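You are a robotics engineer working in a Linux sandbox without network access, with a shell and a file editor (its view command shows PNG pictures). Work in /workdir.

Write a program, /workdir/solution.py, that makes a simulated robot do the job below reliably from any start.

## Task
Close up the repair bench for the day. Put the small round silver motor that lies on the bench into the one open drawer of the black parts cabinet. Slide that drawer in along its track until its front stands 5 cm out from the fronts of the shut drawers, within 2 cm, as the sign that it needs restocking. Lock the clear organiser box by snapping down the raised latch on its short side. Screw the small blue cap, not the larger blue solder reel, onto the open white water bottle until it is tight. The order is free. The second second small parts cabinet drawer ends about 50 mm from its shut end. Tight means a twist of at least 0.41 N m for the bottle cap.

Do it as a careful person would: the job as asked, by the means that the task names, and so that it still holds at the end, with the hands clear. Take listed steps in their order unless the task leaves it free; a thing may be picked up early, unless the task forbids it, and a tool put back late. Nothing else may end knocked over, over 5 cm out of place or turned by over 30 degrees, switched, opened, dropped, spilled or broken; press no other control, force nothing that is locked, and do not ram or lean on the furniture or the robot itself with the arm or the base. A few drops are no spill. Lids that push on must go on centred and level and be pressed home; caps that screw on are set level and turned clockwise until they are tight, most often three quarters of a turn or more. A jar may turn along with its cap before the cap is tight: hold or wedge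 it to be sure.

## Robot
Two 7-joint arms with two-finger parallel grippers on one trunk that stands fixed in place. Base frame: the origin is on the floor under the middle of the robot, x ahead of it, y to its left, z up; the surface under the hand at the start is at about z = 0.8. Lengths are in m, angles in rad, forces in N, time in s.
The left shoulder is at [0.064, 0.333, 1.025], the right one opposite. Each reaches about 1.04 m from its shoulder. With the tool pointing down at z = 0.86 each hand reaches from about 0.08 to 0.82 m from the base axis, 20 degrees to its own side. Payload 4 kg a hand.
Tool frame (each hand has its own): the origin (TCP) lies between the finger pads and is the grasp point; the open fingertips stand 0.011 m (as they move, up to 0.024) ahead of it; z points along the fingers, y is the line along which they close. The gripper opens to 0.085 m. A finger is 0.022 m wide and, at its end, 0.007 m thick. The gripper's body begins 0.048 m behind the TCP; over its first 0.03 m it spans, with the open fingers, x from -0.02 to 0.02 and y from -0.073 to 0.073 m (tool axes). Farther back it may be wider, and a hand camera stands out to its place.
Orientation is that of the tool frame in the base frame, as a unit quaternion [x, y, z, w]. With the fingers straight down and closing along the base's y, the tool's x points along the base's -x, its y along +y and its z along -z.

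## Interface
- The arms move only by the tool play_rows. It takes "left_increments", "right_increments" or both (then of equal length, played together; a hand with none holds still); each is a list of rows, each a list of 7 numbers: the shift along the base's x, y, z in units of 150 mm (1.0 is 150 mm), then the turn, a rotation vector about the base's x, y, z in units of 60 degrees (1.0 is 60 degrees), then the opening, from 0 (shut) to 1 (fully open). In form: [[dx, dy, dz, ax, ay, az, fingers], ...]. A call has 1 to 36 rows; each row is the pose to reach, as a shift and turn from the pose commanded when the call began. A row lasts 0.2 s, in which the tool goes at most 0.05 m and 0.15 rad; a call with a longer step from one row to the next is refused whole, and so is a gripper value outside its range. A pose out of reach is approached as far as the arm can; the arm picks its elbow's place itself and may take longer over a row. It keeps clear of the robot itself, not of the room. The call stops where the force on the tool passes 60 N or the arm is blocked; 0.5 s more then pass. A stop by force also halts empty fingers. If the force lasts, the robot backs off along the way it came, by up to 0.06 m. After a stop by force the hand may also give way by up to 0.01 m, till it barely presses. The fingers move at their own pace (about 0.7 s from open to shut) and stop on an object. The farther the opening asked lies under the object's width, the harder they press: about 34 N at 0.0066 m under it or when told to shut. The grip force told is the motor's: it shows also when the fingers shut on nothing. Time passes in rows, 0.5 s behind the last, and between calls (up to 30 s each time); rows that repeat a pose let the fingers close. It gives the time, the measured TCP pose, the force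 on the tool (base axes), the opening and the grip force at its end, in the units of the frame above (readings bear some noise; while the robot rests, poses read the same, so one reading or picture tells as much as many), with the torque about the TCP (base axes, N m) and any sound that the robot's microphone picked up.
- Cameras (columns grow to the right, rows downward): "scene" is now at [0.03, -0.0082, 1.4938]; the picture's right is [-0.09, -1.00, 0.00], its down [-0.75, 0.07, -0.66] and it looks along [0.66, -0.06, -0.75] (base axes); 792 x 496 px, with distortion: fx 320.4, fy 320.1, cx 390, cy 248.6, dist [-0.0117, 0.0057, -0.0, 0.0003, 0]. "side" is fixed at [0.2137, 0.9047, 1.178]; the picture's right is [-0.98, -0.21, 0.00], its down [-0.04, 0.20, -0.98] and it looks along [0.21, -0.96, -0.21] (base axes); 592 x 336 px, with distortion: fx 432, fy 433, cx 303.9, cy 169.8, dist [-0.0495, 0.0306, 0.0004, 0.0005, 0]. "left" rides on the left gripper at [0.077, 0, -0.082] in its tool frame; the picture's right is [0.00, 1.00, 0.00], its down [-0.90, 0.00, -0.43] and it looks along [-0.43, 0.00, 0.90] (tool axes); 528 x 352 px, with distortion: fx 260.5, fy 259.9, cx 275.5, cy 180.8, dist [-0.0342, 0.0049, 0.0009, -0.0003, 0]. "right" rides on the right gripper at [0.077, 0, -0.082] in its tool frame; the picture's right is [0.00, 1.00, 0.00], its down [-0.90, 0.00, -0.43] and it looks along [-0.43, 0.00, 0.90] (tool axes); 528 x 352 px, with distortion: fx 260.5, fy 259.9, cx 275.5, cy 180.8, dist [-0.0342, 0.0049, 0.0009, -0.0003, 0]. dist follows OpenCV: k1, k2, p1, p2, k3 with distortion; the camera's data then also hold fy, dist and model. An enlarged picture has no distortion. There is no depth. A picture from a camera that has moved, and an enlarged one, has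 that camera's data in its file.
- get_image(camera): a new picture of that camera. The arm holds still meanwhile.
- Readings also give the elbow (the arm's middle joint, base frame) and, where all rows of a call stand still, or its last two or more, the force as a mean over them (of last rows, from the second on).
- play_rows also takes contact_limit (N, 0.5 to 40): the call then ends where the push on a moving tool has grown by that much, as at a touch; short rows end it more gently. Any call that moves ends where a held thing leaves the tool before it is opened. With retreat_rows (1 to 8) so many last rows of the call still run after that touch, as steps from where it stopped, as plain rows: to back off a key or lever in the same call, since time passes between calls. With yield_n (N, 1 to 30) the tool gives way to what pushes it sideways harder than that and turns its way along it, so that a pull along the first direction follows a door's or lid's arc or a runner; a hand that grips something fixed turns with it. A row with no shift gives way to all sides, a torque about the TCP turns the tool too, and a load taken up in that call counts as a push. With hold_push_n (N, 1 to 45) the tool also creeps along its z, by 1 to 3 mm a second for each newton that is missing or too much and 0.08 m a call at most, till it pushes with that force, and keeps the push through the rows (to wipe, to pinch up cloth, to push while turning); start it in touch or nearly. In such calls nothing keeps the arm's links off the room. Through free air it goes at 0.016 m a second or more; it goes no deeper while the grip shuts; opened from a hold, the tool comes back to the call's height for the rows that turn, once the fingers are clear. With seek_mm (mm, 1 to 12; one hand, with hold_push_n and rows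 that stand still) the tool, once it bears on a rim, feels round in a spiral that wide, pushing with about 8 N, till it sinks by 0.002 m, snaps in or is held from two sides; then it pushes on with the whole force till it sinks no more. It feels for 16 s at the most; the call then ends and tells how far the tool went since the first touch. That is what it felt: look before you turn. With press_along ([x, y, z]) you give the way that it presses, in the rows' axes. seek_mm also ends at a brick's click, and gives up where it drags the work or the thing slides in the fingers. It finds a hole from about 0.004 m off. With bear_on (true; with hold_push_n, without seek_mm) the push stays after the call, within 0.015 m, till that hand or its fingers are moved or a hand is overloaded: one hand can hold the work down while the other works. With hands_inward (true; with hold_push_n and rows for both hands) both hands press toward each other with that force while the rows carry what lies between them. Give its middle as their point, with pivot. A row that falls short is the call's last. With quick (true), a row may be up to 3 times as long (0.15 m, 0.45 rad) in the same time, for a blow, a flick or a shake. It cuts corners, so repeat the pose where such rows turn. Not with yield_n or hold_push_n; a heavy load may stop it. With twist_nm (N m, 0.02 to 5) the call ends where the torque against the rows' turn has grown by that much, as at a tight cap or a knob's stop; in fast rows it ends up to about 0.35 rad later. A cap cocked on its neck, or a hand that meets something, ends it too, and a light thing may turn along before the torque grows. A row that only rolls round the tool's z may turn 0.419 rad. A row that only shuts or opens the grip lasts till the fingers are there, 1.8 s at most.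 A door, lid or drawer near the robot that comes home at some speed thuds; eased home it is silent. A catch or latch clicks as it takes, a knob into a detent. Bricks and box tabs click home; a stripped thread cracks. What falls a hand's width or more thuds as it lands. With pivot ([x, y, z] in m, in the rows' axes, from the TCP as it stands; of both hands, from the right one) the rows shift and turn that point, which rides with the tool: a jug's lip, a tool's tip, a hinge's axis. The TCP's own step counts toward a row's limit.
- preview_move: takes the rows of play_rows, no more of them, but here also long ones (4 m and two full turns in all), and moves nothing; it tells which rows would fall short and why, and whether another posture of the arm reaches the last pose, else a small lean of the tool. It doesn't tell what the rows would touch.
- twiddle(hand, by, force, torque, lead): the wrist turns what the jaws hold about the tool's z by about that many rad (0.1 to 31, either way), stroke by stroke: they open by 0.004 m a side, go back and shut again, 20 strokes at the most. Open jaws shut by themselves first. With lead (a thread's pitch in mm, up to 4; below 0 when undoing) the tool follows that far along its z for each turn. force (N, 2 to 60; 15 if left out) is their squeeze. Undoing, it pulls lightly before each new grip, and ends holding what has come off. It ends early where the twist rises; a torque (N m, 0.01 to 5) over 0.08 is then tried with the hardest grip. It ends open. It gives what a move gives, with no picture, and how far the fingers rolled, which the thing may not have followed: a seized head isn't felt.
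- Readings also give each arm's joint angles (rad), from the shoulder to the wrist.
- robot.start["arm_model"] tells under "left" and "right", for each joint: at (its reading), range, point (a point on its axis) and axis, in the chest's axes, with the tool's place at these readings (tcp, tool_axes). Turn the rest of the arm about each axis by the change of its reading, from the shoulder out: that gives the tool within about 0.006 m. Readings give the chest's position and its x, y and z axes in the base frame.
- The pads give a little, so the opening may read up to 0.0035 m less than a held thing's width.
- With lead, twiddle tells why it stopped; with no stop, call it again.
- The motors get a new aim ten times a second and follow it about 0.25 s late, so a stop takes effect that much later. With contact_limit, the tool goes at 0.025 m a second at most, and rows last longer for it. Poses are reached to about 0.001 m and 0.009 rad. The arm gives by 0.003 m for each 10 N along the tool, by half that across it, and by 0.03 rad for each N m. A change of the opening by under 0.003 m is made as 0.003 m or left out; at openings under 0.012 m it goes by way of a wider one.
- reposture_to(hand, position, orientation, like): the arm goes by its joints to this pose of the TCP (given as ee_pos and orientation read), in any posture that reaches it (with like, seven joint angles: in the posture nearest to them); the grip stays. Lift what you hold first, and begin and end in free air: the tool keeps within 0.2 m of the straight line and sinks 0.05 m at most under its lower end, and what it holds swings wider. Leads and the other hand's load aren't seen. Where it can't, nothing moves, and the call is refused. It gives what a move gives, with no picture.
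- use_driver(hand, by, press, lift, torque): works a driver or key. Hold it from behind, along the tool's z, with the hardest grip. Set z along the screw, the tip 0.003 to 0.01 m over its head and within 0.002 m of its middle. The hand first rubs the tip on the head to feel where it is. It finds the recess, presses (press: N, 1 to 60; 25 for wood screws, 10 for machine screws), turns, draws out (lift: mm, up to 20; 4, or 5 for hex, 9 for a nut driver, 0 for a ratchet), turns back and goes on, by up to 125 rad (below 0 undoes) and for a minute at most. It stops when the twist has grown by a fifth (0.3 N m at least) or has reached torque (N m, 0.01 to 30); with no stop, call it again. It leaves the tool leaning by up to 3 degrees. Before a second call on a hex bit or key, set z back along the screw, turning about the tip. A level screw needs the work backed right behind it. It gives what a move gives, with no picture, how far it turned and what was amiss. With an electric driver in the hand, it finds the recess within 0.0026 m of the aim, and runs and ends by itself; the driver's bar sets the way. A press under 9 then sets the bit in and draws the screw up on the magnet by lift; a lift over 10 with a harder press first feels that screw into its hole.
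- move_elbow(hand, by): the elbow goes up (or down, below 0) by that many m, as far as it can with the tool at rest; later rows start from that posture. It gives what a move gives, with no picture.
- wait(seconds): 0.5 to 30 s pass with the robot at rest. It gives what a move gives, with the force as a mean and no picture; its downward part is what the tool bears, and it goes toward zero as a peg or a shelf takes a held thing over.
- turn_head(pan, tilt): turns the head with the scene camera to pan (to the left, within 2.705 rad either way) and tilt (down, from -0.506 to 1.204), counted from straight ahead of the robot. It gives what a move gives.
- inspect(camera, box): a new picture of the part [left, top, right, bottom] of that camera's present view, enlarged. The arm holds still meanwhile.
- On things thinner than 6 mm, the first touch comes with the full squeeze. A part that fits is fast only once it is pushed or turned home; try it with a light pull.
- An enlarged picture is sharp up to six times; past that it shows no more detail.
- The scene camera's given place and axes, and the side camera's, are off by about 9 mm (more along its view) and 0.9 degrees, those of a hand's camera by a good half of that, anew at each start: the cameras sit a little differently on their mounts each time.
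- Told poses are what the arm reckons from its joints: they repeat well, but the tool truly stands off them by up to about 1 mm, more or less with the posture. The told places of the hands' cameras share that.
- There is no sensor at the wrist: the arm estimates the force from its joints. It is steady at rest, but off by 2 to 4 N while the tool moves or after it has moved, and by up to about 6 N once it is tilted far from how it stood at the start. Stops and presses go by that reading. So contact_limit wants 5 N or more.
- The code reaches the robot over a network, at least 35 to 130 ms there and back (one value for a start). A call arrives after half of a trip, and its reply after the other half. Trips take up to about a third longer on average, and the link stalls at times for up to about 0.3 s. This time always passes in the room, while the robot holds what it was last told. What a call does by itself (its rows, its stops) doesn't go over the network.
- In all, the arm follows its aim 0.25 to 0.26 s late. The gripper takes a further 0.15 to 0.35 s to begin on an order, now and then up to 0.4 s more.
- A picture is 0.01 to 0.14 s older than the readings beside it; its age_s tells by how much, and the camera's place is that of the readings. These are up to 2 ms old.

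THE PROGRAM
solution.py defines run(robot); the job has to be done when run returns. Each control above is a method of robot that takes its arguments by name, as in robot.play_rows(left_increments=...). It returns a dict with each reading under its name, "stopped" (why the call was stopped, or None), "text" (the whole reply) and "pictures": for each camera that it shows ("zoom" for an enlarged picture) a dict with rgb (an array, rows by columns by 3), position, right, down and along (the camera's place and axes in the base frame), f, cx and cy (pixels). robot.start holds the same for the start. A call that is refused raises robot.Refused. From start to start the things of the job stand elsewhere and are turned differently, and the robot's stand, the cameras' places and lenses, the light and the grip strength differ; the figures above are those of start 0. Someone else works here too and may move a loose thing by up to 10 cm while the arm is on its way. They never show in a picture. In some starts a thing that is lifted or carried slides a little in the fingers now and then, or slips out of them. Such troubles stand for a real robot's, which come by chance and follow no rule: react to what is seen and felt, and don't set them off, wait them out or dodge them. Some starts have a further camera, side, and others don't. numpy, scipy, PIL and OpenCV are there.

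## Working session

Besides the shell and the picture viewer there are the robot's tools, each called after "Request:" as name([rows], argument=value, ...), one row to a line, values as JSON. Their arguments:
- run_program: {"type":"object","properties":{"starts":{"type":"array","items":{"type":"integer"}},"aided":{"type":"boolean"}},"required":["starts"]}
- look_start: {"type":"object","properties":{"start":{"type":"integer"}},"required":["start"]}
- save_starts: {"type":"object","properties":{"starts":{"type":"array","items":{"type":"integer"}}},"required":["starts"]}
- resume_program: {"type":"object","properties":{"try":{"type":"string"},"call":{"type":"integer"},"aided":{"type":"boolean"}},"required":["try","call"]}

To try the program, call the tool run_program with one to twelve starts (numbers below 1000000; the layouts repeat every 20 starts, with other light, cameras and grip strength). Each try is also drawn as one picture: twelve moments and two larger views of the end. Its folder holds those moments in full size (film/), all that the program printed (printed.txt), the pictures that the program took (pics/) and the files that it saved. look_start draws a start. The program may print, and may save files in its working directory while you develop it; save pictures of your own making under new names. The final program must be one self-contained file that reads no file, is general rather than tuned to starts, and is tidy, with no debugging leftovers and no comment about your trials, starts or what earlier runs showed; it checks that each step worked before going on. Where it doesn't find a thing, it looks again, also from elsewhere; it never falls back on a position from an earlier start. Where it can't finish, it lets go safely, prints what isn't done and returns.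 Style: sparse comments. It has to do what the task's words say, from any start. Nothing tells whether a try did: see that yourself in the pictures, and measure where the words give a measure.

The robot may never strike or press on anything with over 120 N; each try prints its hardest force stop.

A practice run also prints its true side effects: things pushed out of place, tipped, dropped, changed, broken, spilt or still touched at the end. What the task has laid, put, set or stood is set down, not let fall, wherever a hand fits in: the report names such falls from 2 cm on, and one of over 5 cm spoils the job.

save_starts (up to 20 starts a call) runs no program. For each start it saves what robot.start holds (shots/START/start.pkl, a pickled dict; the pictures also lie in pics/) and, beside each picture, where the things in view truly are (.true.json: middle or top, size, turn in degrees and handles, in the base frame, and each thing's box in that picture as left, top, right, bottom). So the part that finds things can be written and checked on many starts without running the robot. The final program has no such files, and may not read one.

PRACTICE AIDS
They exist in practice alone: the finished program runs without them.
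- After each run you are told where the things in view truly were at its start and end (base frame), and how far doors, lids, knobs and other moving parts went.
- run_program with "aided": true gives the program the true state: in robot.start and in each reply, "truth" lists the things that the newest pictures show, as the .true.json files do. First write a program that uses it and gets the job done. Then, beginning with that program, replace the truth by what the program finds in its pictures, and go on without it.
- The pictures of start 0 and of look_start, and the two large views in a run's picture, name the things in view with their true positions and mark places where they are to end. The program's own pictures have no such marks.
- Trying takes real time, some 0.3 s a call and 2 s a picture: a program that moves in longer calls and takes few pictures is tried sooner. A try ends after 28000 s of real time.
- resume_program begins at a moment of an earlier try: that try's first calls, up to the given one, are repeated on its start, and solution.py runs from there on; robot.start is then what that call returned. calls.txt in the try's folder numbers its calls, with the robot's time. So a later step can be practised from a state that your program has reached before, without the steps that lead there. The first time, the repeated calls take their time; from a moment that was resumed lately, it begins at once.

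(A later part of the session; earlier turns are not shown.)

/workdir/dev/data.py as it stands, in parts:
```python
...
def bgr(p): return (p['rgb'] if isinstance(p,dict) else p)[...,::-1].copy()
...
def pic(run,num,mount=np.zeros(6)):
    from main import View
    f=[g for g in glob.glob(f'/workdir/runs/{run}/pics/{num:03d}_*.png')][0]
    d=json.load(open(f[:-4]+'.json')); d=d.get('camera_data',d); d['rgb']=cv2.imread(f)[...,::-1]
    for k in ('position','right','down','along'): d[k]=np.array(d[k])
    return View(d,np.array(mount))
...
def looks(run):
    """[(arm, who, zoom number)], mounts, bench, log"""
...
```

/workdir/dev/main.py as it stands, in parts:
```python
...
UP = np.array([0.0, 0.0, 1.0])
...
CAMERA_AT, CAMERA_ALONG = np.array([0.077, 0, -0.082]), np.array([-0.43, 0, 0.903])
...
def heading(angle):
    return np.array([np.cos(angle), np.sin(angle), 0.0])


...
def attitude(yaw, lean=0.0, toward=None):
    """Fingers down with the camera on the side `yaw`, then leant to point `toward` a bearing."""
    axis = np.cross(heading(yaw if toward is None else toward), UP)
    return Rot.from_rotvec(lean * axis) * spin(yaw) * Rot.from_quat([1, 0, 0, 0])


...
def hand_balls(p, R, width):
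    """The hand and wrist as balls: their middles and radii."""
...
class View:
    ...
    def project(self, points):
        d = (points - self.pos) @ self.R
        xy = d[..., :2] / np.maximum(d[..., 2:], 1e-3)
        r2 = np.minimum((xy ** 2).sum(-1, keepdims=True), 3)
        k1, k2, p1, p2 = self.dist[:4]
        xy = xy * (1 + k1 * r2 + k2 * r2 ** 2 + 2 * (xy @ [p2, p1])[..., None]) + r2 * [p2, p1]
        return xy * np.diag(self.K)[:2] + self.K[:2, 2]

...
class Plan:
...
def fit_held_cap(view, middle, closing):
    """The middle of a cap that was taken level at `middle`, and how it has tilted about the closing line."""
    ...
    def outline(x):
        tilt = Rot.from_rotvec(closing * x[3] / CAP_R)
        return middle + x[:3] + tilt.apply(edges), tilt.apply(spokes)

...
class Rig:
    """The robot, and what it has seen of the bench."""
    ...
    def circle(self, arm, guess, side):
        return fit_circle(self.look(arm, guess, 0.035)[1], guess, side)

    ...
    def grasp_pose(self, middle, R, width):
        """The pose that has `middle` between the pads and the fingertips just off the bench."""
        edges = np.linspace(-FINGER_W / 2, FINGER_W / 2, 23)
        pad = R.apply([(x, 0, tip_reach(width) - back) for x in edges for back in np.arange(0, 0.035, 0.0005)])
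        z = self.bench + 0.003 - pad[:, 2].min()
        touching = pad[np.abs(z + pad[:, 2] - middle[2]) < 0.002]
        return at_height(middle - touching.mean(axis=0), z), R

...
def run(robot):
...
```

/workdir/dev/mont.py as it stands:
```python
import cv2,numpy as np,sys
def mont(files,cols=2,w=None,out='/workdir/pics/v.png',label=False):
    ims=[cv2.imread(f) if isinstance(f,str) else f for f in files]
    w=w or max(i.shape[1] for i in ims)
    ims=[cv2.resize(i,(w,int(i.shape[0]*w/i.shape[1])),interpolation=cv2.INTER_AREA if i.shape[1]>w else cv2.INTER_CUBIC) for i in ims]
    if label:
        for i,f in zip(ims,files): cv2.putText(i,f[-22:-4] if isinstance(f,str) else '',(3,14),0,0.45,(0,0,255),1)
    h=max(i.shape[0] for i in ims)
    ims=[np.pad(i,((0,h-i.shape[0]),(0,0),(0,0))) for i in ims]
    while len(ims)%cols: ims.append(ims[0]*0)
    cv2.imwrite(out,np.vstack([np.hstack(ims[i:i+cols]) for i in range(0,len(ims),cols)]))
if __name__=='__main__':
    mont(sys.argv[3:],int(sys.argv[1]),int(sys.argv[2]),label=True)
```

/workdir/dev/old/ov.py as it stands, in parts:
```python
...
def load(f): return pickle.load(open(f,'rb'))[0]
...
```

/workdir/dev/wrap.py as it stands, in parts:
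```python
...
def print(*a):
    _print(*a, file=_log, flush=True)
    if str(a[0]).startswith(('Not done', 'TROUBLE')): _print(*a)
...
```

```bash
cd /workdir/runs; sed -n '6,200p' 023_start62/log.txt | grep -v "look \|neck" | cut -c1-200 | head -60; echo; sed -n '6,200p' 023_start69/log.txt | grep -v "look \|neck" | cut -c1-250; tail -4 023_start69/calls.txt | cut -c1-400
```

```text
   spot cap 0.90 [ 0.3647 -0.0025  0.8086] yaw None
   spot cap 1.00 [0.3694 0.01   0.8086] yaw None
   roomiest [0.3694 0.01   0.8269] z [ 0.  0. -1.] x [0.9826 0.1857 0.    ] gap 0.216
   clear_place [ 0.373  -0.098   0.8006]
   roomiest [ 0.373  -0.098   0.8269] z [ 0.  0. -1.] x [ 0.3702 -0.929   0.    ] gap 0.337
   t=119 play_ l {'contact_limit': 10} p=[0.3698 0.01   0.8267] w=0.0493 F=[0.6, -0.5, 1.2] Tz=0.12 q7=-0.976  
   t=135 play_ l {'contact_limit': 6} p=[ 0.373  -0.0986  0.827 ] w=0.0333 F=[0.6, 0.2, 4.0] Tz=-0.02 q7=0.236  
   spot cap 1.00 [ 0.3725 -0.0998  0.8086] yaw None
   t=165 play_ r {'contact_limit': 10} p=[ 0.3757 -0.1092  0.826 ] w=0.0493 F=[-0.9, -0.4, -2.1] Tz=-0.04 q7=2.475  
   t=175 play_ r {} p=[ 0.379  -0.1155  0.8673] w=0.0 F=[-0.5, -1.3, -1.0] Tz=-0.16 q7=-0.649  stopped in row 13 (right hand): the held thing left the tool; the commanded pose is now th
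   t=177 play_ r {'contact_limit': 6} p=[ 0.3793 -0.1158  0.8418] w=0.0 F=[1.4, -4.3, 7.4] Tz=0.03 q7=-0.595  stopped in row 1 (right hand): the force on the tool changed by as much as was asked; the 
STEP cap_bottle t=184
   fit_circle [0.4128 0.3352 1.0121] guess [0.4124 0.336  1.0121]
   fit_circle [0.4124 0.3367 1.0121] guess [0.4124 0.336  1.0121]
   spot cap 0.90 [ 0.3647 -0.0025  0.8086] yaw None
   spot cap 1.00 [ 0.3759 -0.1096  0.8086] yaw None
   roomiest [ 0.3759 -0.1096  0.8269] z [ 0.  0. -1.] x [0.999  0.0439 0.    ] gap 0.332
   is_upright True
   fit_circle [ 0.3763 -0.1107  0.8159] guess [ 0.3759 -0.1096  0.8159]
   t=234 play_ l {'contact_limit': 10} p=[ 0.3768 -0.111   0.8267] w=0.0493 F=[1.9, -0.8, 1.1] Tz=0.11 q7=-0.984  
   cap_in_hand [ 0.0283  0.5414 19.408 ] moved [0.1789 0.5414 0.7344]
   fit_circle [0.4125 0.3358 1.0121] guess [0.4126 0.3359 1.0121]
   cap_in_hand [ 0.657  -1.0261 19.7749] moved [ 0.6287 -1.5675  0.3669]
   t=250 play_ l {'contact_limit': 6} p=[0.4133 0.3358 1.0551] w=0.0336 F=[1.3, 0.4, -1.8] Tz=0.01 q7=-2.578  stopped in row 1 (left hand): the force on the tool changed by as much as was asked; the c
   t=268 play_ l {'hold_push_n': 8, 'seek_mm': 3} p=[0.4103 0.3349 1.0464] w=0.0336 F=[3.8, -0.2, 7.4] Tz=-0.08 q7=-2.569  
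   t=271 play_ l {'hold_push_n': 8} p=[0.4083 0.3358 1.0455] w=0.0336 F=[-0.1, 1.3, 10.5] Tz=0.02 q7=-1.386  
   t=274 play_ l {'hold_push_n': 8} p=[0.4086 0.3367 1.0449] w=0.0336 F=[0.5, 0.0, 8.1] Tz=-0.1 q7=-0.192  
   spot capped bottle 0.97 [0.4076 0.3387 1.0286] yaw 0.0
   fit_circle [0.407  0.3381 1.0326] guess [0.4076 0.3387 1.0326]
   t=303 play_ r {'contact_limit': 10} p=[0.4073 0.3369 0.9684] w=0.0851 F=[-0.1, 0.5, -0.7] Tz=-0.37 q7=-0.272  
   fit_circle [0.4065 0.3384 1.0326] guess [0.407  0.3381 1.0326]
   t=314 play_ l {'contact_limit': 10} p=[0.4068 0.3388 1.0414] w=0.0496 F=[2.2, 0.2, 0.2] Tz=-0.02 q7=-2.573  
   t=316 wait l {} p=[0.4068 0.3388 1.0415] w=0.0333 F=[1.8, 0.9, 0.9] Tz=0.0 q7=-2.573  
   t=321 play_ l {'twist_nm': 0.35, 'hold_push_n': 5} p=[0.4072 0.3388 1.0399] w=0.0333 F=[2.0, 0.3, 5.5] Tz=0.29 q7=-0.417  
   t=322 play_ l {'twist_nm': 0.35, 'hold_push_n': 5} p=[0.4056 0.3389 1.0397] w=0.0333 F=[0.2, 1.4, -0.8] Tz=-0.42 q7=-0.19  stopped in row 4 (left hand): the torque grew by the amount asked; the com
   t=324 wait l {} p=[0.4062 0.3385 1.0397] w=0.0333 F=[0.6, 0.8, -1.3] Tz=-0.41 q7=-0.194  
   t=325 wait l {} p=[0.407  0.3385 1.0396] w=0.0333 F=[0.6, -0.8, -1.7] Tz=0.22 q7=-0.164  
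   t=327 wait l {} p=[0.4071 0.3387 1.0395] w=0.0333 F=[1.7, -2.0, -0.9] Tz=0.6 q7=-0.105  
   t=329 wait l {} p=[0.407  0.3386 1.0395] w=0.0333 F=[1.5, -1.0, -1.2] Tz=0.59 q7=-0.049  
   t=331 wait l {} p=[0.4072 0.3384 1.0394] w=0.0333 F=[1.4, -2.2, -1.9] Tz=0.65 q7=0.014  
   t=332 wait l {} p=[0.4072 0.3385 1.0394] w=0.0333 F=[1.5, -2.0, -1.8] Tz=0.61 q7=0.014  
   t=335 wait l {} p=[0.4068 0.3385 1.0395] w=0.0493 F=[0.3, 0.5, -1.7] Tz=-0.1 q7=0.031  
   turn_cap twist 0.71

   spot cap 0.95 [ 0.288  -0.0428  0.8073] yaw None
   spot cap 1.00 [ 0.2706 -0.0381  0.8073] yaw None
   roomiest [ 0.2706 -0.0381  0.8256] z [ 0.  0. -1.] x [-0.0917 -0.9958  0.    ] gap 0.012
   clear_place [ 0.335  -0.19    0.7993]
   roomiest [ 0.335  -0.19    0.8256] z [ 0.  0. -1.] x [ 0.3702 -0.929   0.    ] gap 0.107
   t=123 play_ l {'contact_limit': 10} p=[ 0.2708 -0.0383  0.8262] w=0.0491 F=[-1.8, -1.0, 1.7] Tz=0.14 q7=0.586  
   t=136 play_ l {'contact_limit': 6} p=[ 0.335  -0.1904  0.8263] w=0.0331 F=[-2.6, -0.3, 5.4] Tz=0.16 q7=0.089  
   spot cap 1.00 [ 0.3345 -0.1918  0.8073] yaw None
   t=167 play_ r {'contact_limit': 10} p=[ 0.3394 -0.2016  0.8256] w=0.0491 F=[2.1, 2.9, 2.8] Tz=0.38 q7=2.712  
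   t=179 play_ r {'contact_limit': 6} p=[ 0.3407 -0.2083  0.8261] w=0.0331 F=[1.4, 2.0, 3.3] Tz=0.17 q7=-0.274  stopped in row 2 (right hand): the force on the tool changed by as much as was asked; the 
   spot cap 1.00 [ 0.3306 -0.1918  0.8073] yaw 2.0
   t=204 play_ r {'contact_limit': 10} p=[ 0.3301 -0.1918  0.8258] w=0.0491 F=[0.2, 0.0, 1.6] Tz=-0.06 q7=1.499  
   t=218 play_ r {'contact_limit': 6} p=[ 0.331  -0.1928  0.8264] w=0.0331 F=[-0.4, -0.4, 2.2] Tz=-0.06 q7=-1.026  stopped in row 2 (right hand): the force on the tool changed by as much as was asked; the 
   t=227 play_ r {'contact_limit': 10} p=[ 0.3381 -0.2081  0.8267] w=0.0491 F=[1.9, 1.7, 2.9] Tz=0.31 q7=-0.168  
   t=236 play_ r {} p=[ 0.3343 -0.199   0.8674] w=0.0 F=[1.5, 3.1, 3.5] Tz=0.17 q7=2.515  stopped in row 10 (right hand): the held thing left the tool; the commanded pose is now th
119 228.6 s play_rows
120 230.2 s play_rows
121 233.4 s play_rows
122 235.7 s play_rows
```

View /workdir/runs/023_start69/film.png

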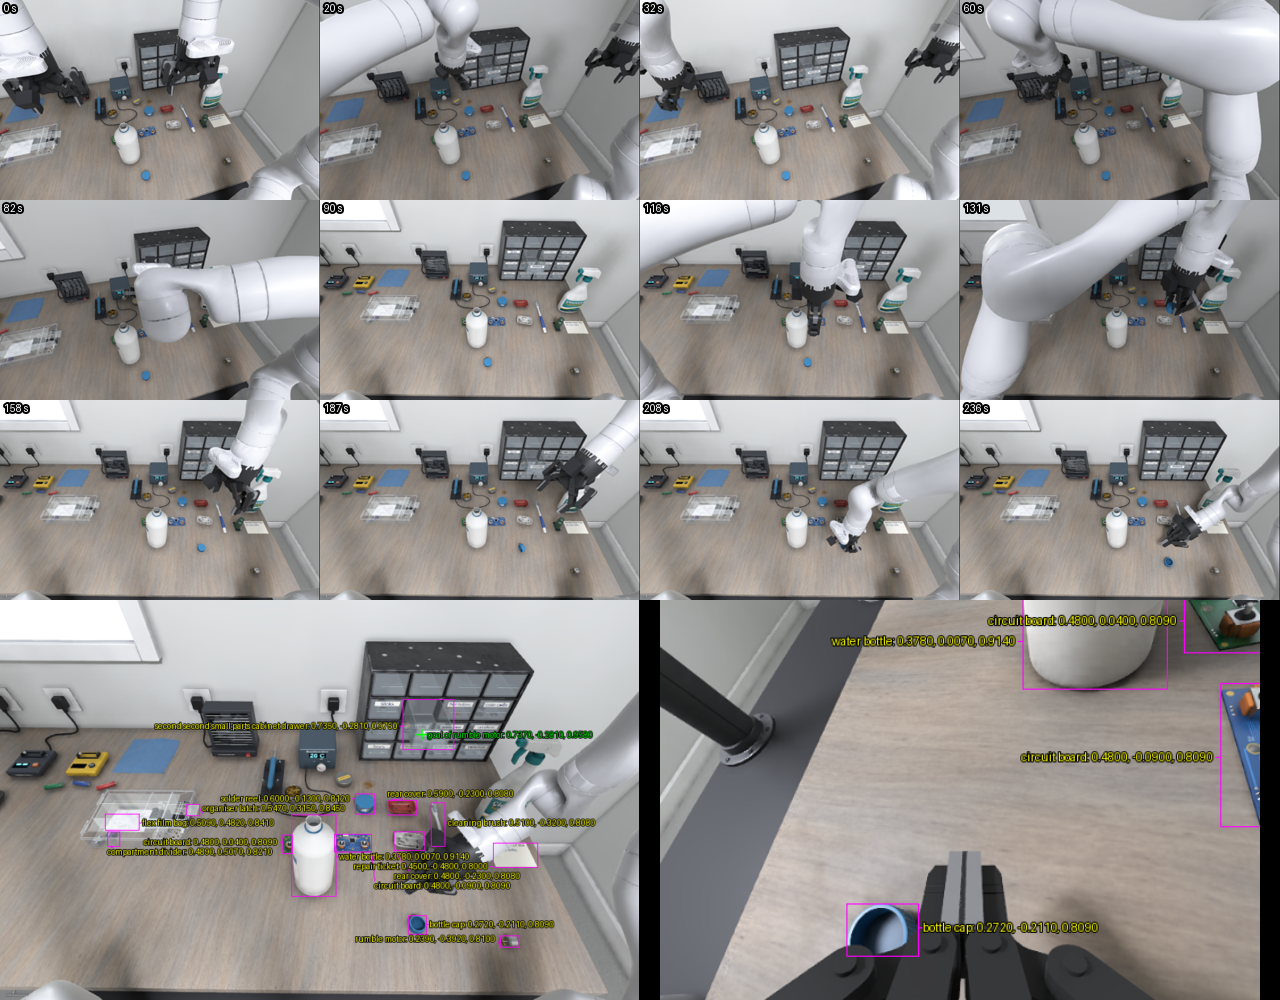

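```bash
cd /workdir/dev; cat > t_held2.py <<'E'
from data import *
import main
from main import *
np.set_printoptions(precision=2,suppress=True,linewidth=170)
CAM=Rot.from_matrix(np.array([[0,1,0],[-0.903,0,-0.43],[-0.43,0,0.903]]).T)
def tool(v0):
    R=Rot.from_matrix(v0.R)*CAM.inv(); return v0.pos-R.apply(CAMERA_AT),R
f0=main.fit_outline; last={}
def f1(view,outline,firm):
    x=f0(view,outline,firm); last['p']=outline(x)[0]; return x
main.fit_outline=f1
ims=[]
def test(run,n,m,show=False):
    p,R=tool(pic(run,n)); v=pic(run,n,m); mid=p+R.apply([0,0,0.0183])
    try:
        c,t=fit_held_cap(v,mid,R.apply([0,1,0])); print(run[-2:],n,R.inv().apply(c-mid)*1000,'tilt %.1f'%np.degrees(t),end=' | ')
    except Trouble as e: print(run,n,e,end=' | ')
    if show:
        im=bgr(v.rgb)
        for u in v.project(last['p']): cv2.circle(im,tuple(int(k*4) for k in u),6,(0,0,255),-1,shift=2)
        ims.append(im)
L,m,b,log=looks('023_start62')
for a,w,n in L:
    if w=='cap_in_hand': test('023_start62',n,m['left'],True)
print()
L,m,b,log=looks('022_start62')
for n in (223,271,319,367): test('022_start62',n,m['left'])
print()
for r in sorted(glob.glob('/workdir/runs/019*')):
    r=r.split('/')[-1]; L,m,b,log=looks(r)
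    for a,w,n in L:
        if w in('pick_cap','start_cap'): test(r,n,m['left'],r[-2:]=='54')
    print()
mont(ims,2,600)
E
timeout 300 python t_held2.py | head -2
```

```text
62 157 [ 1.38  0.56 -0.16] tilt -0.4 | 62 165 [1.25 0.58 0.  ] tilt -0.2 | 
62 223 [1.43 1.22 1.67] tilt 0.1 | 62 271 [ 1.09  1.21 -4.18] tilt -0.8 | 62 319 [1.   1.2  3.69] tilt 0.1 | 62 367 [ 0.57  1.23 -1.72] tilt -0.3 | 
```

View /workdir/pics/v.png

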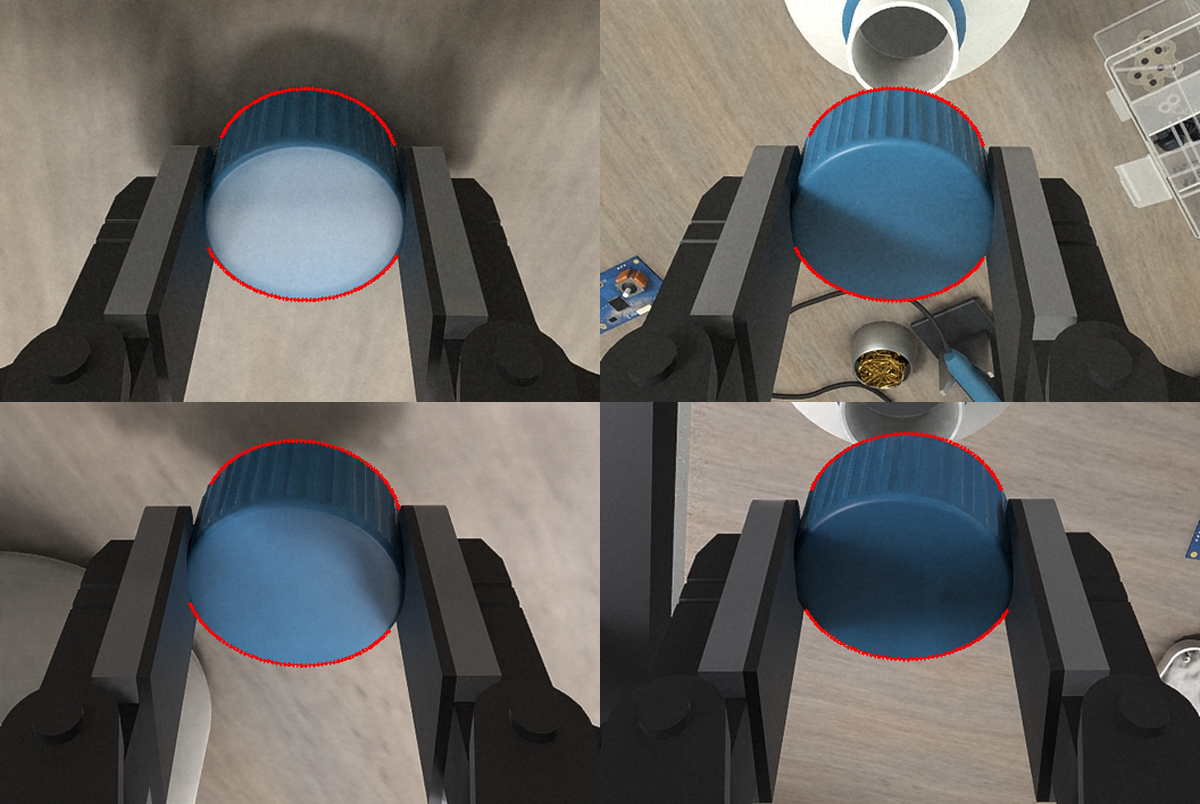

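```bash
cd /workdir/dev; cat > t_flip.py <<'E'
from main import *
import pickle
class Rb: start=pickle.load(open('/workdir/shots/0/start.pkl','rb'))
rig=Rig(Rb); arm=rig.right
c=np.array([0.35,-0.1,0.808]); yaw=1.95
p,R=rig.grasp_pose(c,attitude(yaw,0.95),0.033); print(p-c, R.inv().apply(c-p))
ax=(heading(yaw)-UP)/2**.5
for a in np.linspace(0,np.pi,9):
    t=Rot.from_rotvec(a*ax); m,r=hand_balls(t.apply(p-c),t*R,0.033); low=m[:,2]-r; print('%.1f lowest under cap middle %.3f ball %d  tcp dz %.3f'%(a,low.min(),low.argmin(),t.apply(p-c)[2]))
E
timeout 100 python t_flip.py
```

```text
[ 0.00387124 -0.00971478  0.01748719] [-8.14128571e-03  1.43989757e-17  1.86784628e-02]
0.0 lowest under cap middle -0.001 ball 9  tcp dz 0.017
0.4 lowest under cap middle -0.007 ball 13  tcp dz 0.017
0.8 lowest under cap middle -0.013 ball 13  tcp dz 0.016
1.2 lowest under cap middle -0.017 ball 13  tcp dz 0.015
1.6 lowest under cap middle -0.020 ball 13  tcp dz 0.014
2.0 lowest under cap middle -0.021 ball 13  tcp dz 0.013
2.4 lowest under cap middle -0.020 ball 13  tcp dz 0.011
2.7 lowest under cap middle -0.016 ball 13  tcp dz 0.011
3.1 lowest under cap middle -0.011 ball 13  tcp dz 0.010
```

```bash
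cd /workdir/dev; cat build.sh; wc -l p*.py wrap.py; cat p1.py p2.py
```

```text
#!/bin/bash
cd /workdir/dev; cat p1.py p2.py p3.py p4.py > main.py
if [ "$1" = clean ]; then cp main.py ../solution.py; else cat main.py wrap.py $@ > ../solution.py; fi
python -m py_compile ../solution.py && wc -l main.py
  195 p1.py
  246 p2.py
  340 p3.py
  404 p4.py
   67 wrap.py
 1252 total
"""Closes up the repair bench: locks the box, stores the motor, sets the drawer and caps the bottle."""
import collections
import itertools

import cv2
import numpy as np
from scipy.ndimage import gaussian_filter1d
from scipy.optimize import least_squares
from scipy.spatial.transform import Rotation as Rot

UP = np.array([0.0, 0.0, 1.0])
STILL = [(np.zeros(3), np.zeros(3))] * 3
OPEN, FINGER_W = 0.085, 0.022
CAMERA_AT, CAMERA_ALONG = np.array([0.077, 0, -0.082]), np.array([-0.43, 0, 0.903])
FREE_AIR = 0.34  # over the bench; a hand travels at this height or above
LEANS = (0, 0.12, -0.12, 0.24, -0.24, 0.4, -0.4, 0.6, -0.6, 0.8)
HOVER = 0.09  # over a thing, for the last look at it
TRIES = 6
TIPPING_YAW = 1.95  # the way the right hand leans when it has to turn the cap over

# The x and y looked at, then the hand's yaw, lean and bearing of the lean; mirrored for the right hand.
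CALIBRATION_VIEWS = ((0.55, 0.15, -2.1, 0, 0), (0.6, 0.05, -1.0, 0.5, 0), (0.6, 0.1, 0.1, 0.65, -0.7),
                     (0.55, 0.2, 1.2, 0.4, 0.6), (0.62, 0.1, 0.2, 0.9, 0.1))
# The angle off the cabinet's normal and the hand's height.
CABINET_VIEWS = ((-0.45, 0.36), (-0.1, 0.34), (0.2, 0.4), (0.05, 0.47), (-0.28, 0.44), (-0.6, 0.46))

# Sizes of the things; heights count from the bench.
MOTOR_R = 0.010
CAP_R, CAP_H, CAP_EDGE_Z = 0.0167, 0.016, 0.0153
BOTTLE_R, SHOULDER_Z, RING_R, RING_Z, RIM_Z, CAPPED_Z = 0.043, 0.168, 0.017, 0.2115, 0.228, 0.232
LID_L, LID_W, LID_Z = 0.118, 0.076, 0.046  # half length and half width
LABEL_W, FLOOR_UNDER_LABEL = 0.064, 0.046

DRAWER_OUT = 0.05
TWIST, TIGHT = 0.62, 0.5  # N m aimed at and accepted, with a margin over the 0.41 that is asked

Found = collections.namedtuple("Found", "score at yaw")
Drawer = collections.namedtuple("Drawer", "label inward out")
Thing = collections.namedtuple("Thing", "name see level step enough")


class Trouble(Exception):
    """A step did not go as it should."""


class Refusal(Trouble):
    """The robot would not make a move."""


# ---------------------------------------------------------------- geometry

def heading(angle):
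    return np.array([np.cos(angle), np.sin(angle), 0.0])


def bearing(v):
    return np.arctan2(v[1], v[0])


def apart(a, b):
    return np.hypot(a[0] - b[0], a[1] - b[1])


def at_height(p, z):
    return np.array([p[0], p[1], z])


def floats(values):
    return [float(v) for v in values]


def groups(items, near):
    result = []
    for item in items:
        group = next((g for g in result if near(g[0], item)), None)
        if group is None:
            result.append([item])
        else:
            group.append(item)
    return result


def attitude(yaw, lean=0.0, toward=None):
    """Fingers down with the camera on the side `yaw`, then leant to point `toward` a bearing."""
    axis = np.cross(heading(yaw if toward is None else toward), UP)
    return Rot.from_rotvec(lean * axis) * spin(yaw) * Rot.from_quat([1, 0, 0, 0])


def spin(angle):
    return Rot.from_rotvec(angle * UP)


def camera_yaw(R):
    return bearing(R.apply([1, 0, 0]))


def tip_reach(width):
    """How far the fingertips stand ahead of the TCP at this opening."""
    return np.sqrt(0.0575 ** 2 - (width / 2 - 0.0057) ** 2) - 0.0332


def hand_balls(p, R, width):
    """The hand and wrist as balls: their middles and radii."""
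    tip, half = tip_reach(width), width / 2
    balls = [(0.08, 0, -0.094, 0.024), (-0.036, 0, -0.098, 0.024), (0, 0, -0.09, 0.039), (0, 0, -0.125, 0.041)]
    balls += [(0, 0, -z, 0.046) for z in (0.16, 0.2, 0.24)] + [(0, 0, -z, 0.06) for z in (0.27, 0.31)]
    for s in (-1, 1):
        balls += [(0, s * (half + 0.004), tip - 0.012, 0.012), (0, s * (half + 0.018), tip - 0.048, 0.018),
                  (0, s * 0.054, -0.064, 0.019), (0.062, s * 0.028, -0.147, 0.024)]
    balls = np.array(balls)
    return p + R.apply(balls[:, :3]), balls[:, 3]


def camera_pose(target, R, distance):
    """The tool's pose that has `target` in the middle of its camera's picture."""
    return target - R.apply(CAMERA_ALONG * distance + CAMERA_AT), R


# ---------------------------------------------------------------- cameras

class View:
    """A picture with its camera's data, corrected by the error of the camera's mount."""

    def __init__(self, data, mount):
        self.rgb = np.ascontiguousarray(data["rgb"])
        self.size = np.array(self.rgb.shape[1::-1])
        self.K = np.array([[data["f"], 0, data["cx"]], [0, data.get("fy", data["f"]), data["cy"]], [0, 0, 1]])
        self.dist = np.array(data.get("dist", np.zeros(5)), float)
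        axes = Rot.from_matrix(np.array([data["right"], data["down"], data["along"]]).T)
        self.pos = data["position"] + axes.apply(mount[:3])
        self.R = (axes * Rot.from_rotvec(mount[3:])).as_matrix()

    def project(self, points):
        d = (points - self.pos) @ self.R
        xy = d[..., :2] / np.maximum(d[..., 2:], 1e-3)
        r2 = np.minimum((xy ** 2).sum(-1, keepdims=True), 3)
        k1, k2, p1, p2 = self.dist[:4]
        xy = xy * (1 + k1 * r2 + k2 * r2 ** 2 + 2 * (xy @ [p2, p1])[..., None]) + r2 * [p2, p1]
        return xy * np.diag(self.K)[:2] + self.K[:2, 2]

    def rays(self, pixels):
        xy = cv2.undistortPoints(np.asarray(pixels, float).reshape(-1, 1, 2), self.K, self.dist)[:, 0]
        d = np.c_[xy, np.ones(len(xy))] @ self.R.T
        return d / np.linalg.norm(d, axis=1, keepdims=True)

    def on_level(self, pixels, z):
        d = self.rays(pixels)
        return self.pos + d * (z - self.pos[2]) / d[:, 2:]


def meet(pa, da, pb, db):
    """Where pairs of rays come nearest, and by what angle they miss each other."""
    n = np.cross(da, db)
    nn = np.maximum((n * n).sum(-1), 1e-9)
    s = (np.cross(pb - pa, db) * n).sum(-1) / nn
    t = (np.cross(pb - pa, da) * n).sum(-1) / nn
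    miss = (n @ (pb - pa)) / np.sqrt(nn) / np.hypot(s, t)
    return (pa + da * s[..., None] + pb + db * t[..., None]) / 2, np.where((s > 0.05) & (t > 0.05), miss, 1.0)


def calibrate(pictures):
    """The mount's error and the bench's height, from pictures that one hand took in several poses."""
    sift = cv2.SIFT_create(2500, contrastThreshold=0.008)
    found = [sift.detectAndCompute(cv2.cvtColor(p["rgb"], cv2.COLOR_RGB2GRAY), None) for p in pictures]
    pixels = [cv2.KeyPoint_convert(keys) - 0.25 for keys, _ in found]  # SIFT's doubling shifts them
    pairs = []
    for i, j in itertools.combinations(range(len(pictures)), 2):
        matches = cv2.BFMatcher().knnMatch(found[i][1], found[j][1], k=2)
        good = np.array([(a.queryIdx, a.trainIdx) for a, b in matches if a.distance < 0.75 * b.distance])
        if len(good) >= 8:
            pairs.append((i, j, pixels[i][good[:, 0]], pixels[j][good[:, 1]]))
    if len(pairs) < 3:
        raise Trouble("a hand's camera saw too little to be calibrated")

    def cross(mount):
        v = [View(p, mount) for p in pictures]
        met = [meet(v[i].pos, v[i].rays(a), v[j].pos, v[j].rays(b)) for i, j, a, b in pairs]
        return np.hstack([m[0][:, 2] for m in met]), np.hstack([m[1] for m in met])

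    def gaps(x):
        v = [View(p, x[:6]) for p in pictures]
        return np.vstack([v[i].on_level(a, x[6]) - v[j].on_level(b, x[6]) for i, j, a, b in pairs])[:, :2]

    mount = np.zeros(6)
    for scale in (0.008, 0.002):
        mount = least_squares(lambda m: np.r_[cross(m)[1] / scale, m / 0.02], mount, loss="cauchy", x_scale=0.005).x
    heights, miss = cross(mount)
    heights = heights[np.abs(miss) < 0.003]
    x = np.r_[mount, max(heights, key=lambda z: np.sum(np.abs(heights - z) < 0.0015))]
    for limit in (0.003, 0.0015):
        flat = np.linalg.norm(gaps(x), axis=1) < limit
        x = least_squares(lambda x: gaps(x)[flat].ravel() / 0.0003, x, loss="cauchy", x_scale=0.005).x
    return x[:6], x[6]


# ---------------------------------------------------------------- seeing

def ramp(values, low, high):
    return np.clip((values - low) / (high - low), 0, 1).astype(np.float32)


def blueness(rgb):
    return ramp(np.log((rgb[..., 2] + 10.0) / (rgb[..., 0] + 10.0)), 0.12, 0.42)


def thin_lines(image):
    return cv2.morphologyEx(image.astype(np.float32), cv2.MORPH_TOPHAT, np.ones((5, 5)))


def block(near, far, half):
    return lambda u, v: (near <= u) & (u <= far) & (np.abs(v) <= half)


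def ring(inner, outer, at=0.0):
    return lambda u, v: (inner <= np.hypot(u - at, v)) & (np.hypot(u - at, v) <= outer)


def without(shape, hole):
    return lambda u, v: shape(u, v) & ~hole(u, v)


def better(*finds):
    return max(finds, key=lambda found: found.score)


class Plan:
    """Views laid out on one level as seen from above, with cues that hardly depend on the light."""

    def __init__(self, views, middle, half, step, skip=()):
        lines = [np.arange(-h, h, step) for h in np.broadcast_to(half, 2)]
        self.step, self.grid = step, np.stack(np.meshgrid(*lines, [0.0]), -1)[:, :, 0] + middle
        rgb = np.zeros(self.grid.shape, np.uint8)
        for view in views:
            cv2.remap(view.rgb, view.project(self.grid).astype(np.float32), None, cv2.INTER_LINEAR, rgb, cv2.BORDER_TRANSPARENT)
        self.allowed = seen = rgb.any(axis=2)
        if not seen.any():
            raise Trouble("a place to look at was out of the camera's view")
        for place in skip:
            self.allowed = self.allowed & (self.distances(place) > 0.04)
        log = np.log(rgb + np.float32(10))
        light, warmth = log.mean(axis=2), log[..., 0] - log[..., 2]
        self.light = light - np.median(light[seen])
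        self.warmth = np.where(seen, warmth - np.percentile(warmth[seen], 60), 0)
        self.blue = blueness(rgb) * (rgb[..., 2] > rgb[..., 1])
        self.grey = ramp(self.warmth, -0.04, -0.14) * ramp(self.warmth, -0.5, -0.35)
        self.brass = ramp(self.warmth, 0.05, 0.3)
        self.bare = ramp(np.abs(self.warmth), 0.12, 0.07) * ramp(self.light, -1.0, -0.7)

    def distances(self, place):
        return np.linalg.norm((self.grid - place)[..., :2], axis=2)

    def mask(self, shape, yaw, reach=None):
        n = (len(self.grid) - 1) / 2 if reach is None else int(reach / self.step)
        x, y = np.meshgrid(*[np.arange(-n, n + 1) * self.step] * 2)
        return shape(x * np.cos(yaw) + y * np.sin(yaw), y * np.cos(yaw) - x * np.sin(yaw))

    def match(self, parts, reach, yaws=(0.0,)):
        """Where the cues, each averaged over its part of a shape, have the largest weighted product."""
        n = int(reach / self.step)
        best = Found(-1, None, None)
        for yaw in yaws:
            score = self.allowed[n:-n, n:-n]
            for cue, part, weight in parts:
                mask = self.mask(part, yaw, reach).astype(np.float32)
                score = score * np.abs(cv2.matchTemplate(cue, mask / mask.sum(), cv2.TM_CCORR)) ** weight
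            if score.max() > best.score:
                best = Found(score.max(), self.grid[n:, n:][np.unravel_index(score.argmax(), score.shape)], yaw)
        return best


def see_motor(plan):
    """A grey can with a brass weight before it, or on top if it stands. The yaw points to the weight."""
    lying = [(plan.grey, block(-0.007, 0.007, 0.009), 1), (plan.brass, block(0.0125, 0.0175, 0.0065), 0.5),
             (plan.bare, ring(0.017, 0.022, 0.004), 3)]
    standing = [(plan.grey, without(ring(0, 0.0095), block(0, 1, 1)), 1), (plan.brass, block(0.002, 0.007, 0.005), 1),
                (plan.bare, ring(0.0125, 0.017), 6)]
    return better(plan.match(lying, 0.027, np.arange(0, 2 * np.pi, min(0.2, 150 * plan.step))),
                  plan.match(standing, 0.018, np.arange(0, 2 * np.pi, 0.4)))


def see_cap(plan):
    """A blue disc that is smaller than the solder reel. Only on its side does it have a yaw, that of its axis."""
    flat = plan.match([(plan.blue, ring(0, 0.016), 3), (1 - plan.blue, ring(0.019, 0.024), 1.5)], 0.025)
    ends = without(block(-0.008, 0.008, 0.026), block(-1, 1, 0.021))
    faces = without(block(-0.017, 0.017, 0.012), block(-0.012, 0.012, 1))
    parts = [(plan.blue, block(-0.007, 0.007, 0.016), 6), (1 - plan.blue, ends, 4), (1 - plan.blue, faces, 2)]
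    return better(flat._replace(yaw=None), plan.match(parts, 0.028, np.arange(0, np.pi, 0.2)))


def is_upright(cap, views):
    """Lying flat, and evenly lit rather than hollow."""
    plan = Plan(views, cap.at + CAP_H / 2 * UP, 0.02, 0.0005)
    radii = plan.distances(cap.at)
    shade = np.percentile(plan.light[radii < 0.016], 90) - np.percentile(plan.light[radii < 0.012], 25)
    return cap.yaw is None and shade < 0.25


def see_neck(plan):
    """The open bottle: a thin blue collar on a white shoulder, round a darker mouth."""
    collar = ramp(thin_lines(-plan.warmth), 0.05, 0.2)
    plain = (1 - plan.blue) * (1 - collar)
    white = ramp(plan.light, 0, 0.25) * plain
    halves = [lambda u, v, a=a: ring(0.015, 0.0175)(u, v) & (u * np.cos(a) + v * np.sin(a) > 0.004)
              for a in np.arange(4) * np.pi / 2]
    parts = [(plain, ring(0, 0.012), 3), (1 - white, ring(0, 0.015), 0.3), (plain, ring(0.02, 0.03), 3), (white, ring(0.02, 0.038), 1)]
    return plan.match(parts + [(collar, half, 0.25) for half in halves], 0.039)


def see_capped(plan):
    """The cap on the bottle's white shoulder."""
    white = ramp(plan.light, 0, 0.25) * (1 - plan.blue)
    return plan.match([(plan.blue, ring(0, CAP_R), 1), (1 - plan.blue, ring(0.02, 0.026), 1), (white, ring(0.02, 0.03), 1)], 0.031)


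def see_lid(plan):
    """The clear box: a grey rectangle with a bright outline."""
    def lid(margin):
        return block(-LID_L - margin, LID_L + margin, LID_W + margin)

    lines = ramp(thin_lines(plan.light), 0.04, 0.15)
    parts = [(lines, without(lid(0.002), lid(-0.002)), 1), (plan.grey, lid(0), 1), (plan.bare, without(lid(0.02), lid(0.008)), 1)]
    return plan.match(parts, 0.17, np.arange(0, np.pi, 0.025))


def see_latch(views, hinge, yaw):
    """The raised latch: a pale flap with bare bench round it. Its place is that of its hinge."""
    plan = Plan(views, hinge, 0.06, 0.0005)
    pale, flap = ramp(plan.warmth, -0.03, -0.08), block(0.002, 0.022, 0.018)
    parts = [(pale, flap, 1), (1 - pale, block(0.0235, 0.029, 0.018), 1), (1 - pale, without(block(0.008, 0.022, 0.025), flap), 1)]
    found = plan.match(parts, 0.04, [yaw])
    return found if found.score > 0.6 and abs((found.at - hinge) @ heading(yaw)) < 0.008 else None


MOTOR = Thing("motor", see_motor, MOTOR_R, 0.0013, 0.32)
CAP = Thing("cap", see_cap, CAP_H / 2, 0.0013, 0.7)
NECK = Thing("bottle's neck", see_neck, RING_Z, 0.0012, 0.125)
CAPPED = Thing("capped bottle", see_capped, CAPPED_Z - CAP_H / 4, 0.001, 0.4)
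BOX = Thing("organiser box", see_lid, LID_Z, 0.002, 0.2)


def fit_outline(view, outline, firmness):
    """The offsets `x` that lay an outline on a blue thing's edge. `outline(x)` gives points and their outward ways."""
    blue = cv2.GaussianBlur(view.rgb[..., 2] - view.rgb[..., 0].astype(np.float32), None, 1.2)
    x = np.zeros(len(firmness))
    for reach in (0.012, 0.006, 0.002, 0.001):
        points, ways = outline(x)
        pixels = view.project(points[:, None] + ways[:, None] * np.arange(-reach, reach, 0.00005)[:, None])
        profiles = cv2.remap(blue, pixels.astype(np.float32), None, cv2.INTER_LINEAR)
        steepest = gaussian_filter1d(profiles, 4, order=1, mode="nearest").argmin(axis=1)
        edge = pixels[np.arange(len(pixels)), steepest]
        normals = (view.project(points + 0.001 * np.cross(ways, UP)) - view.project(points)) @ [[0, 1], [-1, 0]]
        normals *= 2 * reach / (normals * (pixels[:, -1] - pixels[:, 0])).sum(axis=1, keepdims=True)

        def misses(x):
            return ((view.project(outline(x)[0]) - edge) * normals).sum(axis=1)

        x = least_squares(lambda x: np.r_[misses(x), x * firmness * reach], x,
                          loss="cauchy", f_scale=reach / 8, x_scale=0.001).x
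    if np.mean((np.abs(misses(x)) < 0.0003) & (profiles[:, 0] - profiles[:, -1] > 12)) < 0.7:
        raise Trouble("a blue edge is not where it was seen before")
    return x


def fan(middle, half):
    return np.array([heading(middle + a) for a in np.linspace(-half, half, 60)])


def fit_circle(view, guess, side):
    """The middle of the level blue circle near `guess`, from its far (side 1) or near (-1) edge."""
    spokes = fan(bearing(side * (guess - view.pos)), 1.45)
    x, y, wider = fit_outline(view, lambda x: (guess + [x[0], x[1], 0] + spokes * (CAP_R + x[2]), spokes), [0, 0, 300])
    if abs(wider) > 0.0015:
        raise Trouble("a blue circle has not the size of the cap")
    return guess + [x, y, 0]


def fit_held_cap(view, middle, closing):
    """The middle of a cap that was taken level at `middle`, and how it has tilted about the closing line."""
    far = fan(bearing(middle - view.pos), 1.2)
    spokes = np.vstack([far, -far])
    edges = spokes * CAP_R + np.repeat([CAP_EDGE_Z - CAP_H / 2, -CAP_H / 2], len(far))[:, None] * UP

    def outline(x):
        tilt = Rot.from_rotvec(closing * x[3] / CAP_R)
        return middle + x[:3] + tilt.apply(edges), tilt.apply(spokes)

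    x = fit_outline(view, outline, [30, 30, 30, 100])
    return middle + x[:3], x[3] / CAP_R


def see_labels(view):
    """Rays to the middles of pale, wide patches with writing on them, and how far off their width puts them."""
    grey, found = cv2.cvtColor(view.rgb, cv2.COLOR_RGB2GRAY), []
    for level in range(240, 80, -5):
        mask = (grey > level).astype(np.uint8)
        for contour in cv2.findContours(mask, cv2.RETR_CCOMP, cv2.CHAIN_APPROX_SIMPLE)[0]:
            short, long = sorted(cv2.minAreaRect(contour)[1])
            if 25 < long and 3.2 * short < long < 9 * short and cv2.contourArea(contour) > 0.72 * long * short:
                inside = cv2.fillConvexPoly(np.zeros_like(mask), cv2.convexHull(contour), 1) > 0
                if 0.45 < mask[inside].mean() < 0.95:
                    pixels = np.argwhere(inside)[:, ::-1]
                    found.append((*pixels.mean(axis=0), np.sqrt(12 * np.linalg.eigvalsh(np.cov(pixels.T))[1])))
    labels = []
    for group in groups(found, lambda a, b: apart(a, b) < 5):
        if len(group) > 2:
            u, v, width = np.median(group, axis=0)
            ray = view.rays([u, v])[0]
            labels.append((ray, LABEL_W * view.K[0, 0] / width / (ray @ view.R[:, 2])))
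    return labels


def see_cabinet(views):
    """Roughly where the labels crowd, or None."""
    points = [view.pos + ray * far for view in views for ray, far in see_labels(view)]
    crowds = [[q for q in points if np.linalg.norm(q - p) < 0.2] for p in points]
    crowd = max(crowds, key=len, default=[])
    return np.median(crowd, axis=0) if len(crowd) >= 4 else None


def see_drawer(views):
    """The drawer whose label stands out from the plane of the other labels, or None."""
    seen, points = [(view.pos, ray, far) for view in views for ray, far in see_labels(view)], []
    for (pa, a, far_a), (pb, b, far_b) in itertools.combinations(seen, 2):
        if np.linalg.norm(pa - pb) > 0.05:
            point, miss = meet(pa, a, pb, b)
            sizes = np.linalg.norm([point - pa, point - pb], axis=1) / [far_a, far_b]
            if abs(miss) < 0.006 and np.all(np.abs(sizes - 1) < 0.18):
                points.append(point)
    labels = np.array([np.median(g, axis=0) for g in groups(points, lambda a, b: np.linalg.norm(a - b) < 0.015) if len(g) > 1])
    planes = [labels[np.abs((labels - a) @ heading(bearing(b - a) + np.pi / 2)) < 0.006]
              for a, b in itertools.combinations(labels, 2) if apart(a, b) > 0.15]
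    shut = max(planes, key=len, default=[])
    if len(shut) < 4:
        return None
    middle = shut.mean(axis=0)
    inward = np.r_[np.linalg.svd((shut - middle)[:, :2])[2][1], 0]
    inward *= np.sign(inward @ (middle - views[0].pos))
    out = (middle - labels) @ inward
    return Drawer(labels[out.argmax()], inward, out.max()) if out.max() > 0.015 else None
```

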